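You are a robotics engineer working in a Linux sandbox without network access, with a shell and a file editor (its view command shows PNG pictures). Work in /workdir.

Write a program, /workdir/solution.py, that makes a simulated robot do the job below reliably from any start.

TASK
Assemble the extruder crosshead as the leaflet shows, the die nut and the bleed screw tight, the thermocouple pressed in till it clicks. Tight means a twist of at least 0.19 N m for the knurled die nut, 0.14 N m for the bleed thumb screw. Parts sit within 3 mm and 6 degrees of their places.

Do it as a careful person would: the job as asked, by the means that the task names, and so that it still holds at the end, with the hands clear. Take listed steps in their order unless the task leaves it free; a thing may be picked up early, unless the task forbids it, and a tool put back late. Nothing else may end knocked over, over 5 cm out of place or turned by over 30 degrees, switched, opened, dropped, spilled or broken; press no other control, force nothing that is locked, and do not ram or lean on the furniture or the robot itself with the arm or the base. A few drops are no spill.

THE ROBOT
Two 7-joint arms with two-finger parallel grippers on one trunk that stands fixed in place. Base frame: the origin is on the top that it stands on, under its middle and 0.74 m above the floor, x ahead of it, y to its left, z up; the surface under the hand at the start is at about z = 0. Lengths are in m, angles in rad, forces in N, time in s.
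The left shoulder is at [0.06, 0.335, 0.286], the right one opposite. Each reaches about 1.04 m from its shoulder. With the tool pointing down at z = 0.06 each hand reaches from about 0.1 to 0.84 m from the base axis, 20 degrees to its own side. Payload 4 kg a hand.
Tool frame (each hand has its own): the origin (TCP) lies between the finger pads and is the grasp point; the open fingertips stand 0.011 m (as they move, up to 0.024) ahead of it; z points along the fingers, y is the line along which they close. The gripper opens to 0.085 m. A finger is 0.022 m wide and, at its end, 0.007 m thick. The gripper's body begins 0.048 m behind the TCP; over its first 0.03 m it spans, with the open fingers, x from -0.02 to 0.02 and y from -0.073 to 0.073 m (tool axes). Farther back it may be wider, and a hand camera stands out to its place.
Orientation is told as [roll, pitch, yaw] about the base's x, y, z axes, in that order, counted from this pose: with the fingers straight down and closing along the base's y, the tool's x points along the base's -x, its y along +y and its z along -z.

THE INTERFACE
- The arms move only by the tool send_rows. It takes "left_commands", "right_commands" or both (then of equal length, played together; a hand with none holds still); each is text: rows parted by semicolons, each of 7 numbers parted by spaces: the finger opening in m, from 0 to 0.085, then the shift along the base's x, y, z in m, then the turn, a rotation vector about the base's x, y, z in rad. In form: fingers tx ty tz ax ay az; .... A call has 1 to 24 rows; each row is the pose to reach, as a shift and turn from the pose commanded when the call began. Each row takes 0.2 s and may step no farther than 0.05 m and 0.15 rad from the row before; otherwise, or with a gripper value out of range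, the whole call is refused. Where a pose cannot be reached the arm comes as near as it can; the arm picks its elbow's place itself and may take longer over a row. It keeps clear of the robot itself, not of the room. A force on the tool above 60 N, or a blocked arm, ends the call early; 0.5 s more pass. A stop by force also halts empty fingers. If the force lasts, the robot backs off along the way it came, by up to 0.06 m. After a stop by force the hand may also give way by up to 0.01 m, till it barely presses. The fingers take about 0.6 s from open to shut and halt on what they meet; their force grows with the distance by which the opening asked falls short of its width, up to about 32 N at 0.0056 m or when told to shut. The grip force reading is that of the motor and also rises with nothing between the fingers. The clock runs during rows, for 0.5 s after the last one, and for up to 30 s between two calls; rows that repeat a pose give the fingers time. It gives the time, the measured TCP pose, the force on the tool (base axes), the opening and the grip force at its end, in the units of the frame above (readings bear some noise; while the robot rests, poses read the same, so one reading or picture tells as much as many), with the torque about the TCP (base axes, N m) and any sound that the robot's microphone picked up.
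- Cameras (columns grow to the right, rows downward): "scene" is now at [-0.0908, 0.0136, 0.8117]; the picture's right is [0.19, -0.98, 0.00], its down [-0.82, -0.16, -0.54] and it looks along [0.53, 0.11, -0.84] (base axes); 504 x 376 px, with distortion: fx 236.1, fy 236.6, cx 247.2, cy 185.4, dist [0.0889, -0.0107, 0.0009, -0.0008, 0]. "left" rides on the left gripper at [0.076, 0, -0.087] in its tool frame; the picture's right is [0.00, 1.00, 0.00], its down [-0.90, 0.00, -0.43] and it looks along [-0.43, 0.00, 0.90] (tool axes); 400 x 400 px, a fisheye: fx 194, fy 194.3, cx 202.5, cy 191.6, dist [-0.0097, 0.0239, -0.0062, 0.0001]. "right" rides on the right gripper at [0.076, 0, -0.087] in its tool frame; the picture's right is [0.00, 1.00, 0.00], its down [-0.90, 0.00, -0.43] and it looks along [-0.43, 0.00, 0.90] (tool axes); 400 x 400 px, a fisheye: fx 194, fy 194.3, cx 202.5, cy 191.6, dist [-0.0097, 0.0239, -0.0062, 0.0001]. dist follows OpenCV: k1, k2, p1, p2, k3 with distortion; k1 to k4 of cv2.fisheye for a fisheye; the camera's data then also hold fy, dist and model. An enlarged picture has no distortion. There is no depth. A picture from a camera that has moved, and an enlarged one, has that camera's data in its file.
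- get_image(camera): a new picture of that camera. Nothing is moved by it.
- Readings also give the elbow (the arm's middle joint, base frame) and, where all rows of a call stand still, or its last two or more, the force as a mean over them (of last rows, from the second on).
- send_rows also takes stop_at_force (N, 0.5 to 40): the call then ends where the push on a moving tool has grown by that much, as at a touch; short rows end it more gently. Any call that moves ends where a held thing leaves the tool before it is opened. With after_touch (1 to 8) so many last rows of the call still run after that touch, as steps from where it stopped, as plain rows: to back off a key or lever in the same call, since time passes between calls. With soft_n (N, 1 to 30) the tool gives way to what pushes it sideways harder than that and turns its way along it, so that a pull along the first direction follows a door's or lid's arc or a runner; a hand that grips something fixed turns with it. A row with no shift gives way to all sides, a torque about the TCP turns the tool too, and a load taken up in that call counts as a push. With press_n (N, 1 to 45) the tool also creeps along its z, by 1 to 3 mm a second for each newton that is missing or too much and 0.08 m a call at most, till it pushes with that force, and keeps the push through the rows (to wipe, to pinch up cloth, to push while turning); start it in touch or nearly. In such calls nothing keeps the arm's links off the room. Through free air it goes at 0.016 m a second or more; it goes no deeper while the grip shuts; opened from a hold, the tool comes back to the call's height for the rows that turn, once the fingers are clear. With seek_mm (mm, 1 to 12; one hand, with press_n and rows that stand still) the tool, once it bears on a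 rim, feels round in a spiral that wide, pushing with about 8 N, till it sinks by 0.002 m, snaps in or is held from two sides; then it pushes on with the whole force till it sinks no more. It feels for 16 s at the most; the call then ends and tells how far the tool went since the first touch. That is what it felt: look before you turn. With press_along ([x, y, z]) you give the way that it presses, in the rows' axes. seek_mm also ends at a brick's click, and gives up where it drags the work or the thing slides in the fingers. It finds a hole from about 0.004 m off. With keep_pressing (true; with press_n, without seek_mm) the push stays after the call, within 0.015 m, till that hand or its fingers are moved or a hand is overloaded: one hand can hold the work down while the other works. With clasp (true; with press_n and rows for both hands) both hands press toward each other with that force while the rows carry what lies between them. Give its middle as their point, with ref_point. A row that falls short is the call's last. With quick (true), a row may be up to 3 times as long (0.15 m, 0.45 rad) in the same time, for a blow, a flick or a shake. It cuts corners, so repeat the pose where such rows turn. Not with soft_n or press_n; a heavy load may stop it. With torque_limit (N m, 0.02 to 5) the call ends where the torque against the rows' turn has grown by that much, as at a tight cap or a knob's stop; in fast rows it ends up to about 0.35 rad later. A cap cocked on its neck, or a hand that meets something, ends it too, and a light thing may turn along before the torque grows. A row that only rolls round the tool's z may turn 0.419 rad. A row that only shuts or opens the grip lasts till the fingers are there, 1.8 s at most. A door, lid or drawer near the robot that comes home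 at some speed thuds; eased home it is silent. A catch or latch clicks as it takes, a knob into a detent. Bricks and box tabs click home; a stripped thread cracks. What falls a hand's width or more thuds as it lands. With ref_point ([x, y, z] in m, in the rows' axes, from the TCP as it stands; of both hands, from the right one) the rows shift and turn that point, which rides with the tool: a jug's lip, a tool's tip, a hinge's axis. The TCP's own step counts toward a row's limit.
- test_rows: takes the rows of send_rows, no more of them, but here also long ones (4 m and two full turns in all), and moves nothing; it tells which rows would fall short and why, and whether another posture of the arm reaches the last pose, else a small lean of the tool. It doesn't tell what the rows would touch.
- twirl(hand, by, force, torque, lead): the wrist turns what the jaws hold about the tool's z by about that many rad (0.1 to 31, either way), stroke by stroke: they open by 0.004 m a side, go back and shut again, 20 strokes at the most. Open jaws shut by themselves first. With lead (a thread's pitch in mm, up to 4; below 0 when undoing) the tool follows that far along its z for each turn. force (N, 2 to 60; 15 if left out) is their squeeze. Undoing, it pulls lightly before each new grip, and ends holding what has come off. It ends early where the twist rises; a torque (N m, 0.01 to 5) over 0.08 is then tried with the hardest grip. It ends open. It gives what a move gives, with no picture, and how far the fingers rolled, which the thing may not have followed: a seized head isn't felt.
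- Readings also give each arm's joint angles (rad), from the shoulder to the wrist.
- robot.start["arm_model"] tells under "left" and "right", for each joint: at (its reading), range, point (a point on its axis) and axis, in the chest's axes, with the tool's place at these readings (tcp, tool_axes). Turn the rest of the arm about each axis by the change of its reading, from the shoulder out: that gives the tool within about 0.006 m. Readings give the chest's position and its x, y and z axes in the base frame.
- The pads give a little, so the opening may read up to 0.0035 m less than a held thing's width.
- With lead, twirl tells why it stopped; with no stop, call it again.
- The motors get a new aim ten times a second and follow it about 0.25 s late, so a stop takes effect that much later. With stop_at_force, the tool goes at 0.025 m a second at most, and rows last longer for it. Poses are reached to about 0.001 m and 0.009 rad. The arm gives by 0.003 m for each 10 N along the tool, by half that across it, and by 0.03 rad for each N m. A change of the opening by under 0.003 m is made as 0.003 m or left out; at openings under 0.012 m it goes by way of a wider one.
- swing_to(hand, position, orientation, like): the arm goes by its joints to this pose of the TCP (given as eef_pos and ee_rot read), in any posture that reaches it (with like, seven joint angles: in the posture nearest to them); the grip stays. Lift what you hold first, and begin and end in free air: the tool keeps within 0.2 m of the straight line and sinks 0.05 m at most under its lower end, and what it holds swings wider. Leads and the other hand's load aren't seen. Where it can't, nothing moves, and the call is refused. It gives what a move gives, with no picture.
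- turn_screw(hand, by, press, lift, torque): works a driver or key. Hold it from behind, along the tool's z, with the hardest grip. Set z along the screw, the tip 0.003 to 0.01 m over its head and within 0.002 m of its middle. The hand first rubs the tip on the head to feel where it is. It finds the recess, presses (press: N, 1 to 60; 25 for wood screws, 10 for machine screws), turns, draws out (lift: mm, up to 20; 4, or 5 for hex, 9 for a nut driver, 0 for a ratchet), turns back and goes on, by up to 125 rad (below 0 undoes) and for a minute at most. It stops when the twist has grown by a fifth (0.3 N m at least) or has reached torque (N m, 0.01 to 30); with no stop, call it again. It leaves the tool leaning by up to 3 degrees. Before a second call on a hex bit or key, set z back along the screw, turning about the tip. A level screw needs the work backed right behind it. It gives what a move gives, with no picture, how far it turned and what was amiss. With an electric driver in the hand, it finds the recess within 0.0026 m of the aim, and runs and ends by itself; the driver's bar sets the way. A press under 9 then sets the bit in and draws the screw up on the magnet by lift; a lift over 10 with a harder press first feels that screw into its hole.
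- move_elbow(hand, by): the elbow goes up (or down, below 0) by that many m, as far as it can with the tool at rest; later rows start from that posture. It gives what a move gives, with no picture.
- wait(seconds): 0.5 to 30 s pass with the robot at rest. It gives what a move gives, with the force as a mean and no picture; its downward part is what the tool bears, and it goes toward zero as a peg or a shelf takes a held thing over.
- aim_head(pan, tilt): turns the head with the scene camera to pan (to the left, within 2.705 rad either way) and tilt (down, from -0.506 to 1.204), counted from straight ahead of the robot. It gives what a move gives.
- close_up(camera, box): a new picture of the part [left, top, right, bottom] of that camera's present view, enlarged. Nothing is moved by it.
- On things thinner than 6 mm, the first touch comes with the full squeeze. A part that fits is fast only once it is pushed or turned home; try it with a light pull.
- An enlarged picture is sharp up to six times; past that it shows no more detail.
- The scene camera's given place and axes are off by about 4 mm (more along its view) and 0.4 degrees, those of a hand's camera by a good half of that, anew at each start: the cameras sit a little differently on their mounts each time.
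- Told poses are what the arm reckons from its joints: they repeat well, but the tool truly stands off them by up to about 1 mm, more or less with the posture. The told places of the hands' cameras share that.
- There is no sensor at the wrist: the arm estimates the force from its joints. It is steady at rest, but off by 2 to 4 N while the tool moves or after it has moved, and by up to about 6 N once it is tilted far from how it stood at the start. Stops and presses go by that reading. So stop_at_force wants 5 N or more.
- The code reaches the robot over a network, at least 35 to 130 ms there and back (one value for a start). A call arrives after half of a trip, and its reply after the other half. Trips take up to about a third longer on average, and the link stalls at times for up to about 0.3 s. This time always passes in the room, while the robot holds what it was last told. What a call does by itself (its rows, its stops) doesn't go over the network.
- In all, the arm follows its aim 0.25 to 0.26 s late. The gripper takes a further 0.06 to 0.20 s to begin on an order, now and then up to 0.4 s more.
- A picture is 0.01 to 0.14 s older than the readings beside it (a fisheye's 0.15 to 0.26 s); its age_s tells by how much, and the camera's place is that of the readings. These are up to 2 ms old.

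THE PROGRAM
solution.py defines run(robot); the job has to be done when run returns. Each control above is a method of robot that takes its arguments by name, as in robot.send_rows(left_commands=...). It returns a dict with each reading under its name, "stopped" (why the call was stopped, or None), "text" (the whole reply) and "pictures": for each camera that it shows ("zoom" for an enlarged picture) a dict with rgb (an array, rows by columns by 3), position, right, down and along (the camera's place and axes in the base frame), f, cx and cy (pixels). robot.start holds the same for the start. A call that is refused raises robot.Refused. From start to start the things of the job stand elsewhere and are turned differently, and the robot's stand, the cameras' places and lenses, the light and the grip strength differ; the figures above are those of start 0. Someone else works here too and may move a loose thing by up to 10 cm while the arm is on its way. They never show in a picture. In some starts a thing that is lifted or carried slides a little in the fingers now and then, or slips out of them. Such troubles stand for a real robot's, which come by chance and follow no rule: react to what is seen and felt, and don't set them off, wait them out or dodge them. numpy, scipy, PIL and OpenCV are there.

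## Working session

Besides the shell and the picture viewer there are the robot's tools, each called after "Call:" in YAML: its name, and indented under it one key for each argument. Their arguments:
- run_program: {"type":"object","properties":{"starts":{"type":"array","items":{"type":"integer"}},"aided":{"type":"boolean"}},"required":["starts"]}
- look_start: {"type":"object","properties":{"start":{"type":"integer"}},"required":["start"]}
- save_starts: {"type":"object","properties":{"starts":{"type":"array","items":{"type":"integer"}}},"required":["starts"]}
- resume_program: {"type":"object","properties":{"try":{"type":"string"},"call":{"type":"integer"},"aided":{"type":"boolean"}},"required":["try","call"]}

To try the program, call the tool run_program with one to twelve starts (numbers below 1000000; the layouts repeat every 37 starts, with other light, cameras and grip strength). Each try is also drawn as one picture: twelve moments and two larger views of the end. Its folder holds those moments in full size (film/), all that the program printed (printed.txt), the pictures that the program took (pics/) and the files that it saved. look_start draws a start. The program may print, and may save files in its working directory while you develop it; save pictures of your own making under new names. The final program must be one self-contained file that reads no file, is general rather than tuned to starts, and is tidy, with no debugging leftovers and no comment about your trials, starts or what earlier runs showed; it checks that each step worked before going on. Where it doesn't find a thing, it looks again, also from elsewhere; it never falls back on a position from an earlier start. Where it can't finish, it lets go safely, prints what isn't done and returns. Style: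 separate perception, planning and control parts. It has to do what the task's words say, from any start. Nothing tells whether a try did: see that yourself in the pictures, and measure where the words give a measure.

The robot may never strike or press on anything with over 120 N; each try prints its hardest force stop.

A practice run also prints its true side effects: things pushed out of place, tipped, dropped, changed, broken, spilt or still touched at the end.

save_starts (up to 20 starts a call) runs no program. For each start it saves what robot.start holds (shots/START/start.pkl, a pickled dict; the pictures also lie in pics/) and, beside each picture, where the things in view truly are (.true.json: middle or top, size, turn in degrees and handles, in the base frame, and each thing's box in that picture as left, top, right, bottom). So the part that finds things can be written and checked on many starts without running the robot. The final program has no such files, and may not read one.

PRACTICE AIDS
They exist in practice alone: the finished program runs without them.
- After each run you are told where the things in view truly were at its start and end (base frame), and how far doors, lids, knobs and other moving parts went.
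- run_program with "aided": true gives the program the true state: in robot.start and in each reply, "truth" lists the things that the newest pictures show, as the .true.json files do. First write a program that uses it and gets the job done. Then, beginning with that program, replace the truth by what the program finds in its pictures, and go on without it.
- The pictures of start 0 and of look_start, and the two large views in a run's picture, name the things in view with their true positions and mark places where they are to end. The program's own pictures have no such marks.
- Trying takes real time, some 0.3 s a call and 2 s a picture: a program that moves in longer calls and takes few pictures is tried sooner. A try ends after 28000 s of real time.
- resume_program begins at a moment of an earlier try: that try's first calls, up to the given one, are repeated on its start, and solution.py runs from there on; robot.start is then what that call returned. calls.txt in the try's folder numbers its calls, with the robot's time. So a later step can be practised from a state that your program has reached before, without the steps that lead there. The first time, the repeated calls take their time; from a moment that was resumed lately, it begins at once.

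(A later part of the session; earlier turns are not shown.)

Call:
run_program:
  starts: [3,4,12,13,14,18,21,29]
  aided: true

```text
start 3: the program ran to its end; ended at 3529 s after 1581 calls; force stops 0; side effects: none; picture: runs/013_start3/film.png
truly, at the start (base frame, m): cartridge heater middle [0.29, 0.322, 0.033], turned 9.0 degrees; cartridge heater middle [0.267, 0.185, 0.033], turned -32.0 degrees; cartridge heater middle [0.316, 0.197, 0.033], turned 146.0 degrees; cartridge heater middle [-0.001, 0.412, 0.033], turned 96.0 degrees; screen slide middle [0.121, 0.493, 0.032], turned 100.0 degrees; flow cartridge middle [0.157, -0.034, 0.034], turned 49.0 degrees; guide tip middle [0.292, 0.251, 0.02], turned 23.0 degrees; die cup middle [0.141, 0.034, 0.017], turned -26.0 degrees; extrusion die middle [0.195, 0.045, 0.009], turned -85.0 degrees; thrust ring middle [0.1, -0.145, 0.005], turned -113.0 degrees; knurled die nut middle [0.093, 0.165, 0.032], turned -9.0 degrees; yellow thermocouple middle [0.316, 0.523, 0.008], turned -109.0 degrees; bleed thumb screw middle [0.081, 0.577, 0.016], turned -122.0 degrees; leaflet middle [0.485, 0.325, 0.133], turned -101.0 degrees
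truly, at the end (base frame, m): cartridge heater middle [0.165, 0.155, 0.059], turned 24.0 degrees; cartridge heater middle [0.165, 0.225, 0.059], turned -32.0 degrees; cartridge heater middle [0.235, 0.225, 0.059], turned 180.0 degrees; cartridge heater middle [0.235, 0.155, 0.059], turned 20.0 degrees; screen slide middle [0.2, 0.293, 0.054], turned 90.0 degrees; flow cartridge middle [0.157, -0.034, 0.034], turned 49.0 degrees; guide tip middle [0.35, 0.034, 0.02], turned 17.0 degrees; die cup middle [0.141, 0.034, 0.017], turned -26.0 degrees; extrusion die middle [0.195, 0.045, 0.009], turned -85.0 degrees; thrust ring middle [0.1, -0.145, 0.005], turned -113.0 degrees; knurled die nut middle [0.34, -0.02, 0.032], turned -54.0 degrees; yellow thermocouple middle [0.213, 0.262, 0.07], turned -52.0 degrees; bleed thumb screw middle [0.081, 0.577, 0.016], turned -122.0 degrees
#79 Fitting the cartridge heater: the part has slipped out of the fingers.
#197 Fitting the thermocouple: it does not sit in its place.
#337 Fitting the thermocouple: it is nowhere to be seen.
#446 Fitting the thermocouple: it is nowhere to be seen.
#500 Fitting the thermocouple: the die cup lies otherwise than it seemed from afar.
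#559 Fitting the thermocouple: the right arm was stopped on its way: stopped (right hand): the held thing left the tool; the commanded pose is now the measured one.
#634 Fitting the thermocouple: the die cup is not where it was a moment ago.
#689 Fitting the thermocouple: no way was found to grip it where it seems to lie.
#833 Fitting the thermocouple: it is nowhere to be seen.
#888 Fitting the thermocouple: no way was found to grip it where it seems to lie.
#1023 Fitting the thermocouple: it is nowhere to be seen.
#1124 Fitting the thermocouple: it is nowhere to be seen.
#1248 Fitting the thermocouple: it is nowhere to be seen.
#1309 Fitting the thermocouple: the fingers shut to 0.0 mm on the thermocouple.
#1449 Fitting the thermocouple: it is nowhere to be seen.
#1573 Fitting the thermocouple: it is nowhere to be seen.
#1576 Stopped: the thermocouple could not be fitted. Not done: thermocouple, bleed screw, flow cartridge, guide tip, die cup, extrusion die, thrust ring, die nut.
cpu 1186s mem 496MB

start 4: the program ran to its end; ended at 1543 s after 572 calls; force stops 0; side effects: none; picture: runs/013_start4/film.png
truly, at the start (base frame, m): cartridge heater middle [0.7, -0.046, 0.033], turned -79.0 degrees; cartridge heater middle [0.61, -0.113, 0.033], turned 5.0 degrees; cartridge heater middle [0.874, 0.172, 0.033], turned 157.0 degrees; cartridge heater middle [0.485, 0.219, 0.033], turned -75.0 degrees; screen slide middle [0.773, -0.215, 0.032], turned 1.0 degrees; flow cartridge middle [0.362, -0.029, 0.034], turned 161.0 degrees; guide tip middle [0.653, 0.231, 0.02], turned 137.0 degrees; die cup middle [0.218, 0.272, 0.017], turned 1.0 degrees; extrusion die middle [0.268, 0.054, 0.009], turned -49.0 degrees; thrust ring middle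 [0.334, 0.068, 0.005], turned 162.0 degrees; knurled die nut middle [0.224, 0.135, 0.032], turned -113.0 degrees; yellow thermocouple middle [0.809, -0.116, 0.008], turned 49.0 degrees; bleed thumb screw middle [0.502, 0.152, 0.016], turned -161.0 degrees; leaflet middle [0.487, -0.255, 0.133], turned 175.0 degrees
truly, at the end (base frame, m): cartridge heater middle [0.575, 0.085, 0.059], turned -64.0 degrees; cartridge heater middle [0.575, 0.015, 0.059], turned 19.0 degrees; cartridge heater middle [0.505, 0.015, 0.059], turned 172.0 degrees; cartridge heater middle [0.505, 0.085, 0.059], turned -90.0 degrees; screen slide middle [0.644, 0.05, 0.054], turned 0.0 degrees; flow cartridge middle [0.54, 0.05, 0.06], turned 147.0 degrees; guide tip middle [0.54, 0.05, 0.095], turned 123.0 degrees; die cup middle [0.54, 0.05, 0.099], turned -45.0 degrees; extrusion die middle [0.54, 0.05, 0.119], turned -79.0 degrees; thrust ring middle [0.54, 0.051, 0.121], turned 147.0 degrees; knurled die nut middle [0.54, 0.05, 0.101], turned -128.0 degrees; yellow thermocouple middle [0.608, 0.05, 0.07], turned -150.0 degrees; bleed thumb screw middle [0.458, 0.05, 0.061], turned 42.0 degrees
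cpu 102s mem 187MB

start 12: the program ran to its end; ended at 4810 s after 2240 calls; force stops 1, the hardest at 67 N; side effects: none; picture: runs/013_start12/film.png
truly, at the start (base frame, m): cartridge heater middle [0.133, -0.012, 0.033], turned 58.0 degrees; cartridge heater middle [0.033, -0.085, 0.033], turned -89.0 degrees; cartridge heater middle [0.118, 0.232, 0.033], turned 38.0 degrees; cartridge heater middle [0.235, 0.137, 0.033], turned -2.0 degrees; screen slide middle [0.271, 0.25, 0.032], turned 57.0 degrees; flow cartridge middle [0.218, -0.506, 0.034], turned -74.0 degrees; guide tip middle [0.256, -0.045, 0.02], turned 83.0 degrees; die cup middle [0.018, -0.448, 0.017], turned 79.0 degrees; extrusion die middle [0.156, -0.356, 0.009], turned 66.0 degrees; thrust ring middle [0.028, -0.186, 0.005], turned -148.0 degrees; knurled die nut middle [0.267, -0.145, 0.032], turned 111.0 degrees; bleed thumb screw middle [0.085, -0.018, 0.016], turned -34.0 degrees; leaflet middle [0.426, -0.098, 0.133], turned -91.0 degrees
truly, at the end (base frame, m): cartridge heater middle [0.185, -0.125, 0.059], turned 13.0 degrees; cartridge heater middle [0.115, -0.125, 0.059], turned -74.0 degrees; cartridge heater middle [0.185, -0.195, 0.059], turned 112.0 degrees; cartridge heater middle [0.115, -0.195, 0.059], turned -2.0 degrees; screen slide middle [0.15, -0.056, 0.054], turned 90.0 degrees; flow cartridge middle [0.218, -0.506, 0.034], turned -74.0 degrees; guide tip middle [0.256, -0.045, 0.02], turned 83.0 degrees; die cup middle [0.018, -0.448, 0.017], turned 79.0 degrees; extrusion die middle [0.156, -0.356, 0.009], turned 66.0 degrees; thrust ring middle [0.028, -0.186, 0.005], turned -148.0 degrees; knurled die nut middle [0.267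, -0.145, 0.032], turned 111.0 degrees; yellow thermocouple middle [0.141, -0.075, 0.071], turned 79.0 degrees; bleed thumb screw middle [0.085, -0.018, 0.016], turned -34.0 degrees
#191 Fitting the thermocouple: the thermocouple is no longer where it was.
#231 Fitting the thermocouple: it does not sit in its place.
#376 Fitting the thermocouple: it is nowhere to be seen.
#516 Fitting the thermocouple: it is nowhere to be seen.
#651 Fitting the thermocouple: it is nowhere to be seen.
#796 Fitting the thermocouple: it is nowhere to be seen.
#932 Fitting the thermocouple: it is nowhere to be seen.
#1074 Fitting the thermocouple: it is nowhere to be seen.
#1206 Fitting the thermocouple: it is nowhere to be seen.
#1354 Fitting the thermocouple: it is nowhere to be seen.
#1500 Fitting the thermocouple: it is nowhere to be seen.
#1639 Fitting the thermocouple: it is nowhere to be seen.
#1777 Fitting the thermocouple: it is nowhere to be seen.
#1912 Fitting the thermocouple: it is nowhere to be seen.
#2052 Fitting the thermocouple: it is nowhere to be seen.
#2193 Fitting the thermocouple: it is nowhere to be seen.
#2196 Stopped: the thermocouple could not be fitted. Not done: thermocouple, bleed screw, flow cartridge, guide tip, die cup, extrusion die, thrust ring, die nut.
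cpu 972s mem 488MB

start 13: the program ran to its end; ended at 236 s after 107 calls; force stops 0; side effects: none; picture: runs/013_start13/film.png
truly, at the start (base frame, m): cartridge heater middle [0.573, -0.039, 0.033], turned 169.0 degrees; cartridge heater middle [0.723, 0.113, 0.033], turned 166.0 degrees; cartridge heater middle [0.932, 0.059, 0.033], turned 149.0 degrees; cartridge heater middle [0.469, -0.09, 0.033], turned 179.0 degrees; screen slide middle [0.773, 0.204, 0.032], turned 115.0 degrees; flow cartridge middle [0.484, 0.129, 0.034], turned -52.0 degrees; guide tip middle [0.831, -0.033, 0.02], turned -42.0 degrees; die cup middle [0.411, 0.193, 0.017], turned 128.0 degrees; extrusion die middle [0.32, -0.077, 0.009], turned -15.0 degrees; thrust ring middle [0.17, 0.146, 0.005], turned 65.0 degrees; knurled die nut middle [0.327, 0.242, 0.032], turned -16.0 degrees; yellow thermocouple middle [0.85, 0.082, 0.032], turned 23.0 degrees; bleed thumb screw middle [0.684, -0.042, 0.016], turned -160.0 degrees; leaflet middle [0.576, -0.267, 0.133], turned -170.0 degrees
truly, at the end (base frame, m): cartridge heater middle [0.575, 0.085, 0.059], turned -161.0 degrees; cartridge heater middle [0.505, 0.085, 0.059], turned 151.0 degrees; cartridge heater middle [0.575, 0.016, 0.059], turned 164.0 degrees; screen slide middle [0.773, 0.204, 0.032], turned 115.0 degrees; flow cartridge middle [0.484, 0.129, 0.034], turned -52.0 degrees; guide tip middle [0.831, -0.033, 0.02], turned -42.0 degrees; die cup middle [0.411, 0.193, 0.017], turned 128.0 degrees; extrusion die middle [0.32, -0.077, 0.009], turned -15.0 degrees; thrust ring middle [0.17, 0.146, 0.005], turned 65.0 degrees; knurled die nut middle [0.327, 0.242, 0.032], turned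 -16.0 degrees; yellow thermocouple middle [0.85, 0.082, 0.032], turned 23.0 degrees; bleed thumb screw middle [0.684, -0.042, 0.016], turned -160.0 degrees
#106 Fitting the cartridge heater: the left arm has no clear way.
#106 Fitting the cartridge heater: the left arm has no clear way.
#106 Fitting the cartridge heater: the left arm has no clear way.
#106 Fitting the cartridge heater: the left arm has no clear way.
#106 Fitting the cartridge heater: the left arm has no clear way.
#106 Fitting the cartridge heater: the left arm has no clear way.
#106 Fitting the cartridge heater: the left arm has no clear way.
#106 Fitting the cartridge heater: the left arm has no clear way.
#106 Fitting the cartridge heater: the left arm has no clear way.
#106 Fitting the cartridge heater: the left arm has no clear way.
#106 Fitting the cartridge heater: the left arm has no clear way.
#106 Fitting the cartridge heater: the left arm has no clear way.
#106 Fitting the cartridge heater: the left arm has no clear way.
#106 Fitting the cartridge heater: the left arm has no clear way.
#106 Fitting the cartridge heater: the left arm has no clear way.
#106 Fitting the cartridge heater: the left arm has no clear way.
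#106 Stopped: the cartridge heater could not be fitted. Not done: cartridge heater, screen slide, thermocouple, bleed screw, flow cartridge, guide tip, die cup, extrusion die, thrust ring, die nut.
cpu 94s mem 184MB

start 14: the program ran to its end; ended at 225 s after 114 calls; force stops 0; side effects: none; picture: runs/013_start14/film.png
truly, at the start (base frame, m): cartridge heater middle [0.122, 0.005, 0.033], turned -116.0 degrees; cartridge heater middle [0.382, 0.069, 0.033], turned -23.0 degrees; cartridge heater middle [0.036, 0.155, 0.033], turned -1.0 degrees; cartridge heater middle [0.4, 0.107, 0.033], turned 11.0 degrees; screen slide middle [0.386, 0.162, 0.032], turned 146.0 degrees; flow cartridge middle [0.27, -0.206, 0.034], turned 158.0 degrees; guide tip middle [0.324, 0.371, 0.02], turned 127.0 degrees; die cup middle [0.365, -0.111, 0.017], turned 80.0 degrees; extrusion die middle [0.235, -0.434, 0.009], turned -157.0 degrees; thrust ring middle [0.241, -0.503, 0.005], turned 170.0 degrees; knurled die nut middle [0.204, -0.305, 0.032], turned 40.0 degrees; yellow thermocouple middle [0.326, -0.036, 0.008], turned 104.0 degrees; bleed thumb screw middle [0.164, 0.043, 0.016], turned -71.0 degrees; leaflet middle [0.565, -0.059, 0.133], turned -84.0 degrees
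truly, at the end (base frame, m): cartridge heater middle [0.215, -0.025, 0.059], turned -131.0 degrees; cartridge heater middle [0.285, -0.025, 0.059], turned -38.0 degrees; cartridge heater middle [0.036, 0.155, 0.033], turned -1.0 degrees; cartridge heater middle [0.215, -0.095, 0.059], turned -19.0 degrees; screen slide middle [0.386, 0.162, 0.032], turned 146.0 degrees; flow cartridge middle [0.27, -0.206, 0.034], turned 158.0 degrees; guide tip middle [0.324, 0.371, 0.02], turned 127.0 degrees; die cup middle [0.365, -0.111, 0.017], turned 80.0 degrees; extrusion die middle [0.235, -0.434, 0.009], turned -157.0 degrees; thrust ring middle [0.241, -0.503, 0.005], turned 170.0 degrees; knurled die nut middle [0.204, -0.305, 0.032], turned 40.0 degrees; yellow thermocouple middle [0.326, -0.036, 0.008], turned 104.0 degrees; bleed thumb screw middle [0.164, 0.043, 0.016], turned -71.0 degrees
#114 Fitting the cartridge heater: the right arm has no clear way.
#114 Fitting the cartridge heater: the right arm has no clear way.
#114 Fitting the cartridge heater: the right arm has no clear way.
#114 Fitting the cartridge heater: the right arm has no clear way.
#114 Fitting the cartridge heater: the right arm has no clear way.
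#114 Fitting the cartridge heater: the right arm has no clear way.
#114 Fitting the cartridge heater: the right arm has no clear way.
#114 Fitting the cartridge heater: the right arm has no clear way.
#114 Fitting the cartridge heater: the right arm has no clear way.
#114 Fitting the cartridge heater: the right arm has no clear way.
#114 Fitting the cartridge heater: the right arm has no clear way.
#114 Fitting the cartridge heater: the right arm has no clear way.
#114 Fitting the cartridge heater: the right arm has no clear way.
#114 Fitting the cartridge heater: the right arm has no clear way.
#114 Fitting the cartridge heater: the right arm has no clear way.
#114 Fitting the cartridge heater: the right arm has no clear way.
#114 Stopped: the cartridge heater could not be fitted. Not done: cartridge heater, screen slide, thermocouple, bleed screw, flow cartridge, guide tip, die cup, extrusion die, thrust ring, die nut.
cpu 87s mem 181MB

start 18: the program ran to its end; ended at 265 s after 140 calls; force stops 0; side effects: none; picture: runs/013_start18/film.png
truly, at the start (base frame, m): cartridge heater middle [0.447, 0.228, 0.033], turned 166.0 degrees; cartridge heater middle [0.419, 0.306, 0.033], turned 67.0 degrees; cartridge heater middle [0.377, 0.256, 0.033], turned -16.0 degrees; cartridge heater middle [0.36, 0.13, 0.033], turned 95.0 degrees; screen slide middle [0.311, 0.477, 0.032], turned 82.0 degrees; flow cartridge middle [0.351, 0.016, 0.034], turned 116.0 degrees; guide tip middle [0.177, 0.038, 0.02], turned 118.0 degrees; die cup middle [0.174, -0.238, 0.017], turned 50.0 degrees; extrusion die middle [0.244, -0.296, 0.009], turned -46.0 degrees; thrust ring middle [0.302, -0.189, 0.005], turned 145.0 degrees; knurled die nut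 middle [0.359, -0.074, 0.032], turned 64.0 degrees; yellow thermocouple middle [0.092, 0.199, 0.008], turned -150.0 degrees; bleed thumb screw middle [0.221, 0.347, 0.025], turned 145.0 degrees; leaflet middle [0.532, -0.065, 0.133], turned -92.0 degrees
truly, at the end (base frame, m): cartridge heater middle [0.215, -0.045, 0.059], turned 91.0 degrees; cartridge heater middle [0.285, -0.045, 0.059], turned 21.0 degrees; cartridge heater middle [0.285, 0.025, 0.059], turned -61.0 degrees; cartridge heater middle [0.215, 0.025, 0.059], turned 79.0 degrees; screen slide middle [0.25, 0.094, 0.054], turned -90.0 degrees; flow cartridge middle [0.351, 0.016, 0.034], turned 116.0 degrees; guide tip middle [0.177, 0.038, 0.02], turned 118.0 degrees; die cup middle [0.174, -0.238, 0.017], turned 50.0 degrees; extrusion die middle [0.244, -0.296, 0.009], turned -46.0 degrees; thrust ring middle [0.302, -0.189, 0.005], turned 145.0 degrees; knurled die nut middle [0.359, -0.074, 0.032], turned 64.0 degrees; yellow thermocouple middle [0.092, 0.199, 0.008], turned -150.0 degrees; bleed thumb screw middle [0.221, 0.347, 0.025], turned 145.0 degrees
#138 Fitting the thermocouple: the left arm has no clear way.
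#138 Fitting the thermocouple: the left arm has no clear way.
#138 Fitting the thermocouple: the left arm has no clear way.
#138 Fitting the thermocouple: the left arm has no clear way.
#138 Fitting the thermocouple: the left arm has no clear way.
#138 Fitting the thermocouple: the left arm has no clear way.
#138 Fitting the thermocouple: the left arm has no clear way.
#138 Fitting the thermocouple: the left arm has no clear way.
#138 Fitting the thermocouple: the left arm has no clear way.
#138 Fitting the thermocouple: the left arm has no clear way.
#138 Fitting the thermocouple: the left arm has no clear way.
#138 Fitting the thermocouple: the left arm has no clear way.
#138 Fitting the thermocouple: the left arm has no clear way.
#138 Fitting the thermocouple: the left arm has no clear way.
#138 Fitting the thermocouple: the left arm has no clear way.
#138 Fitting the thermocouple: the left arm has no clear way.
#138 Stopped: the thermocouple could not be fitted. Not done: thermocouple, bleed screw, flow cartridge, guide tip, die cup, extrusion die, thrust ring, die nut.
cpu 54s mem 181MB

start 21: the program ran to its end; ended at 1454 s after 545 calls; force stops 0; side effects: none; picture: runs/013_start21/film.png
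truly, at the start (base frame, m): cartridge heater middle [0.942, -0.063, 0.033], turned -115.0 degrees; cartridge heater middle [0.644, 0.19, 0.033], turned -65.0 degrees; cartridge heater middle [0.777, -0.044, 0.033], turned 54.0 degrees; cartridge heater middle [0.671, -0.072, 0.033], turned -167.0 degrees; screen slide middle [0.747, 0.218, 0.032], turned 8.0 degrees; flow cartridge middle [0.612, -0.05, 0.034], turned 166.0 degrees; guide tip middle [0.551, -0.027, 0.02], turned 48.0 degrees; die cup middle [0.271, 0.198, 0.017], turned -126.0 degrees; extrusion die middle [0.504, 0.182, 0.009], turned -55.0 degrees; thrust ring middle [0.42, 0.167, 0.005], turned -58.0 degrees; knurled die nut middle [0.214, -0.003, 0.032], turned 41.0 degrees; bleed thumb screw middle [0.727, 0.144, 0.016], turned 2.0 degrees; leaflet middle [0.557, -0.204, 0.133], turned 179.0 degrees
truly, at the end (base frame, m): cartridge heater middle [0.505, 0.015, 0.059], turned -131.0 degrees; cartridge heater middle [0.575, 0.085, 0.059], turned -82.0 degrees; cartridge heater middle [0.505, 0.085, 0.059], turned 39.0 degrees; cartridge heater middle [0.575, 0.015, 0.059], turned -152.0 degrees; screen slide middle [0.644, 0.05, 0.054], turned 0.0 degrees; flow cartridge middle [0.54, 0.05, 0.06], turned -179.0 degrees; die cup middle [0.54, 0.05, 0.099], turned -156.0 degrees; extrusion die middle [0.54, 0.05, 0.119], turned -70.0 degrees; thrust ring middle [0.541, 0.05, 0.121], turned -72.0 degrees; knurled die nut middle [0.54, 0.05, 0.106], turned -163.0 degrees; yellow thermocouple middle [0.608, 0.05, 0.07], turned 166.0 degrees; bleed thumb screw middle [0.458, 0.05, 0.059], turned 3.0 degrees
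#343 Fitting the extrusion die: the extrusion die lies otherwise than it seemed from afar.
#353 Fitting the extrusion die: the fingers shut to 15.6 mm on the extrusion die.
cpu 169s mem 188MB

start 29: the program ran to its end; ended at 268 s after 151 calls; force stops 0; side effects: none; picture: runs/013_start29/film.png
truly, at the start (base frame, m): cartridge heater middle [0.406, 0.222, 0.033], turned -118.0 degrees; cartridge heater middle [0.121, 0.066, 0.033], turned -54.0 degrees; cartridge heater middle [0.339, 0.024, 0.033], turned -83.0 degrees; cartridge heater middle [0.169, -0.112, 0.033], turned -123.0 degrees; screen slide middle [0.185, 0.421, 0.032], turned 65.0 degrees; flow cartridge middle [0.275, -0.346, 0.034], turned 170.0 degrees; guide tip middle [0.125, 0.18, 0.02], turned -85.0 degrees; die cup middle [0.174, -0.21, 0.017], turned 165.0 degrees; extrusion die middle [0.357, -0.422, 0.009], turned -102.0 degrees; thrust ring middle [0.213, -0.267, 0.005], turned 92.0 degrees; knurled die nut middle [0.041, -0.116, 0.032], turned 150.0 degrees; yellow thermocouple middle [0.205, 0.1, 0.008], turned -173.0 degrees; bleed thumb screw middle [0.17, -0.033, 0.016], turned -49.0 degrees; leaflet middle [0.528, -0.081, 0.133], turned -74.0 degrees
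truly, at the end (base frame, m): cartridge heater middle [0.285, -0.095, 0.059], turned -163.0 degrees; cartridge heater middle [0.215, -0.095, 0.059], turned -23.0 degrees; cartridge heater middle [0.285, -0.025, 0.059], turned -84.0 degrees; cartridge heater middle [0.215, -0.025, 0.059], turned -123.0 degrees; screen slide middle [0.25, 0.043, 0.054], turned -90.0 degrees; flow cartridge middle [0.275, -0.346, 0.034], turned 170.0 degrees; guide tip middle [0.125, 0.18, 0.02], turned -85.0 degrees; die cup middle [0.174, -0.21, 0.017], turned 165.0 degrees; extrusion die middle [0.357, -0.422, 0.009], turned -102.0 degrees; thrust ring middle [0.213, -0.267, 0.005], turned 92.0 degrees; knurled die nut middle [0.041, -0.116, 0.032], turned 150.0 degrees; yellow thermocouple middle [0.205, 0.1, 0.008], turned -173.0 degrees; bleed thumb screw middle [0.17, -0.033, 0.016], turned -49.0 degrees
#151 Fitting the thermocouple: the right arm has no clear way.
#151 Fitting the thermocouple: the right arm has no clear way.
#151 Fitting the thermocouple: the right arm has no clear way.
#151 Fitting the thermocouple: the right arm has no clear way.
#151 Fitting the thermocouple: the right arm has no clear way.
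#151 Fitting the thermocouple: the right arm has no clear way.
#151 Fitting the thermocouple: the right arm has no clear way.
#151 Fitting the thermocouple: the right arm has no clear way.
#151 Fitting the thermocouple: the right arm has no clear way.
#151 Fitting the thermocouple: the right arm has no clear way.
#151 Fitting the thermocouple: the right arm has no clear way.
#151 Fitting the thermocouple: the right arm has no clear way.
#151 Fitting the thermocouple: the right arm has no clear way.
#151 Fitting the thermocouple: the right arm has no clear way.
#151 Fitting the thermocouple: the right arm has no clear way.
#151 Fitting the thermocouple: the right arm has no clear way.
#151 Stopped: the thermocouple could not be fitted. Not done: thermocouple, bleed screw, flow cartridge, guide tip, die cup, extrusion die, thrust ring, die nut.
cpu 78s mem 186MB
```

```bash
cd /workdir; ls; wc -l src/*.py; ls runs | tail -20
```

```text
__pycache__
dev
pics
runs
shots
solution.py
src
src_v1
src_v2
src_v3
start0
   113 src/p0_base.py
   219 src/p1_shapes.py
   168 src/p1b_models.py
   149 src/p1c_robot.py
   162 src/p2_view.py
   187 src/p3_match.py
   228 src/p4_scene.py
   351 src/p5_plan.py
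   115 src/p6_planner.py
   406 src/p7_control.py
   120 src/p8_lookout.py
   124 src/p9_job.py
  2342 total
009_start5
010_start0
010_start1
010_start2
011_start3
011_start4
011_start6
011_start7
012_start3
012_start4
012_start6
012_start7
013_start12
013_start13
013_start14
013_start18
013_start21
013_start29
013_start3
013_start4
```

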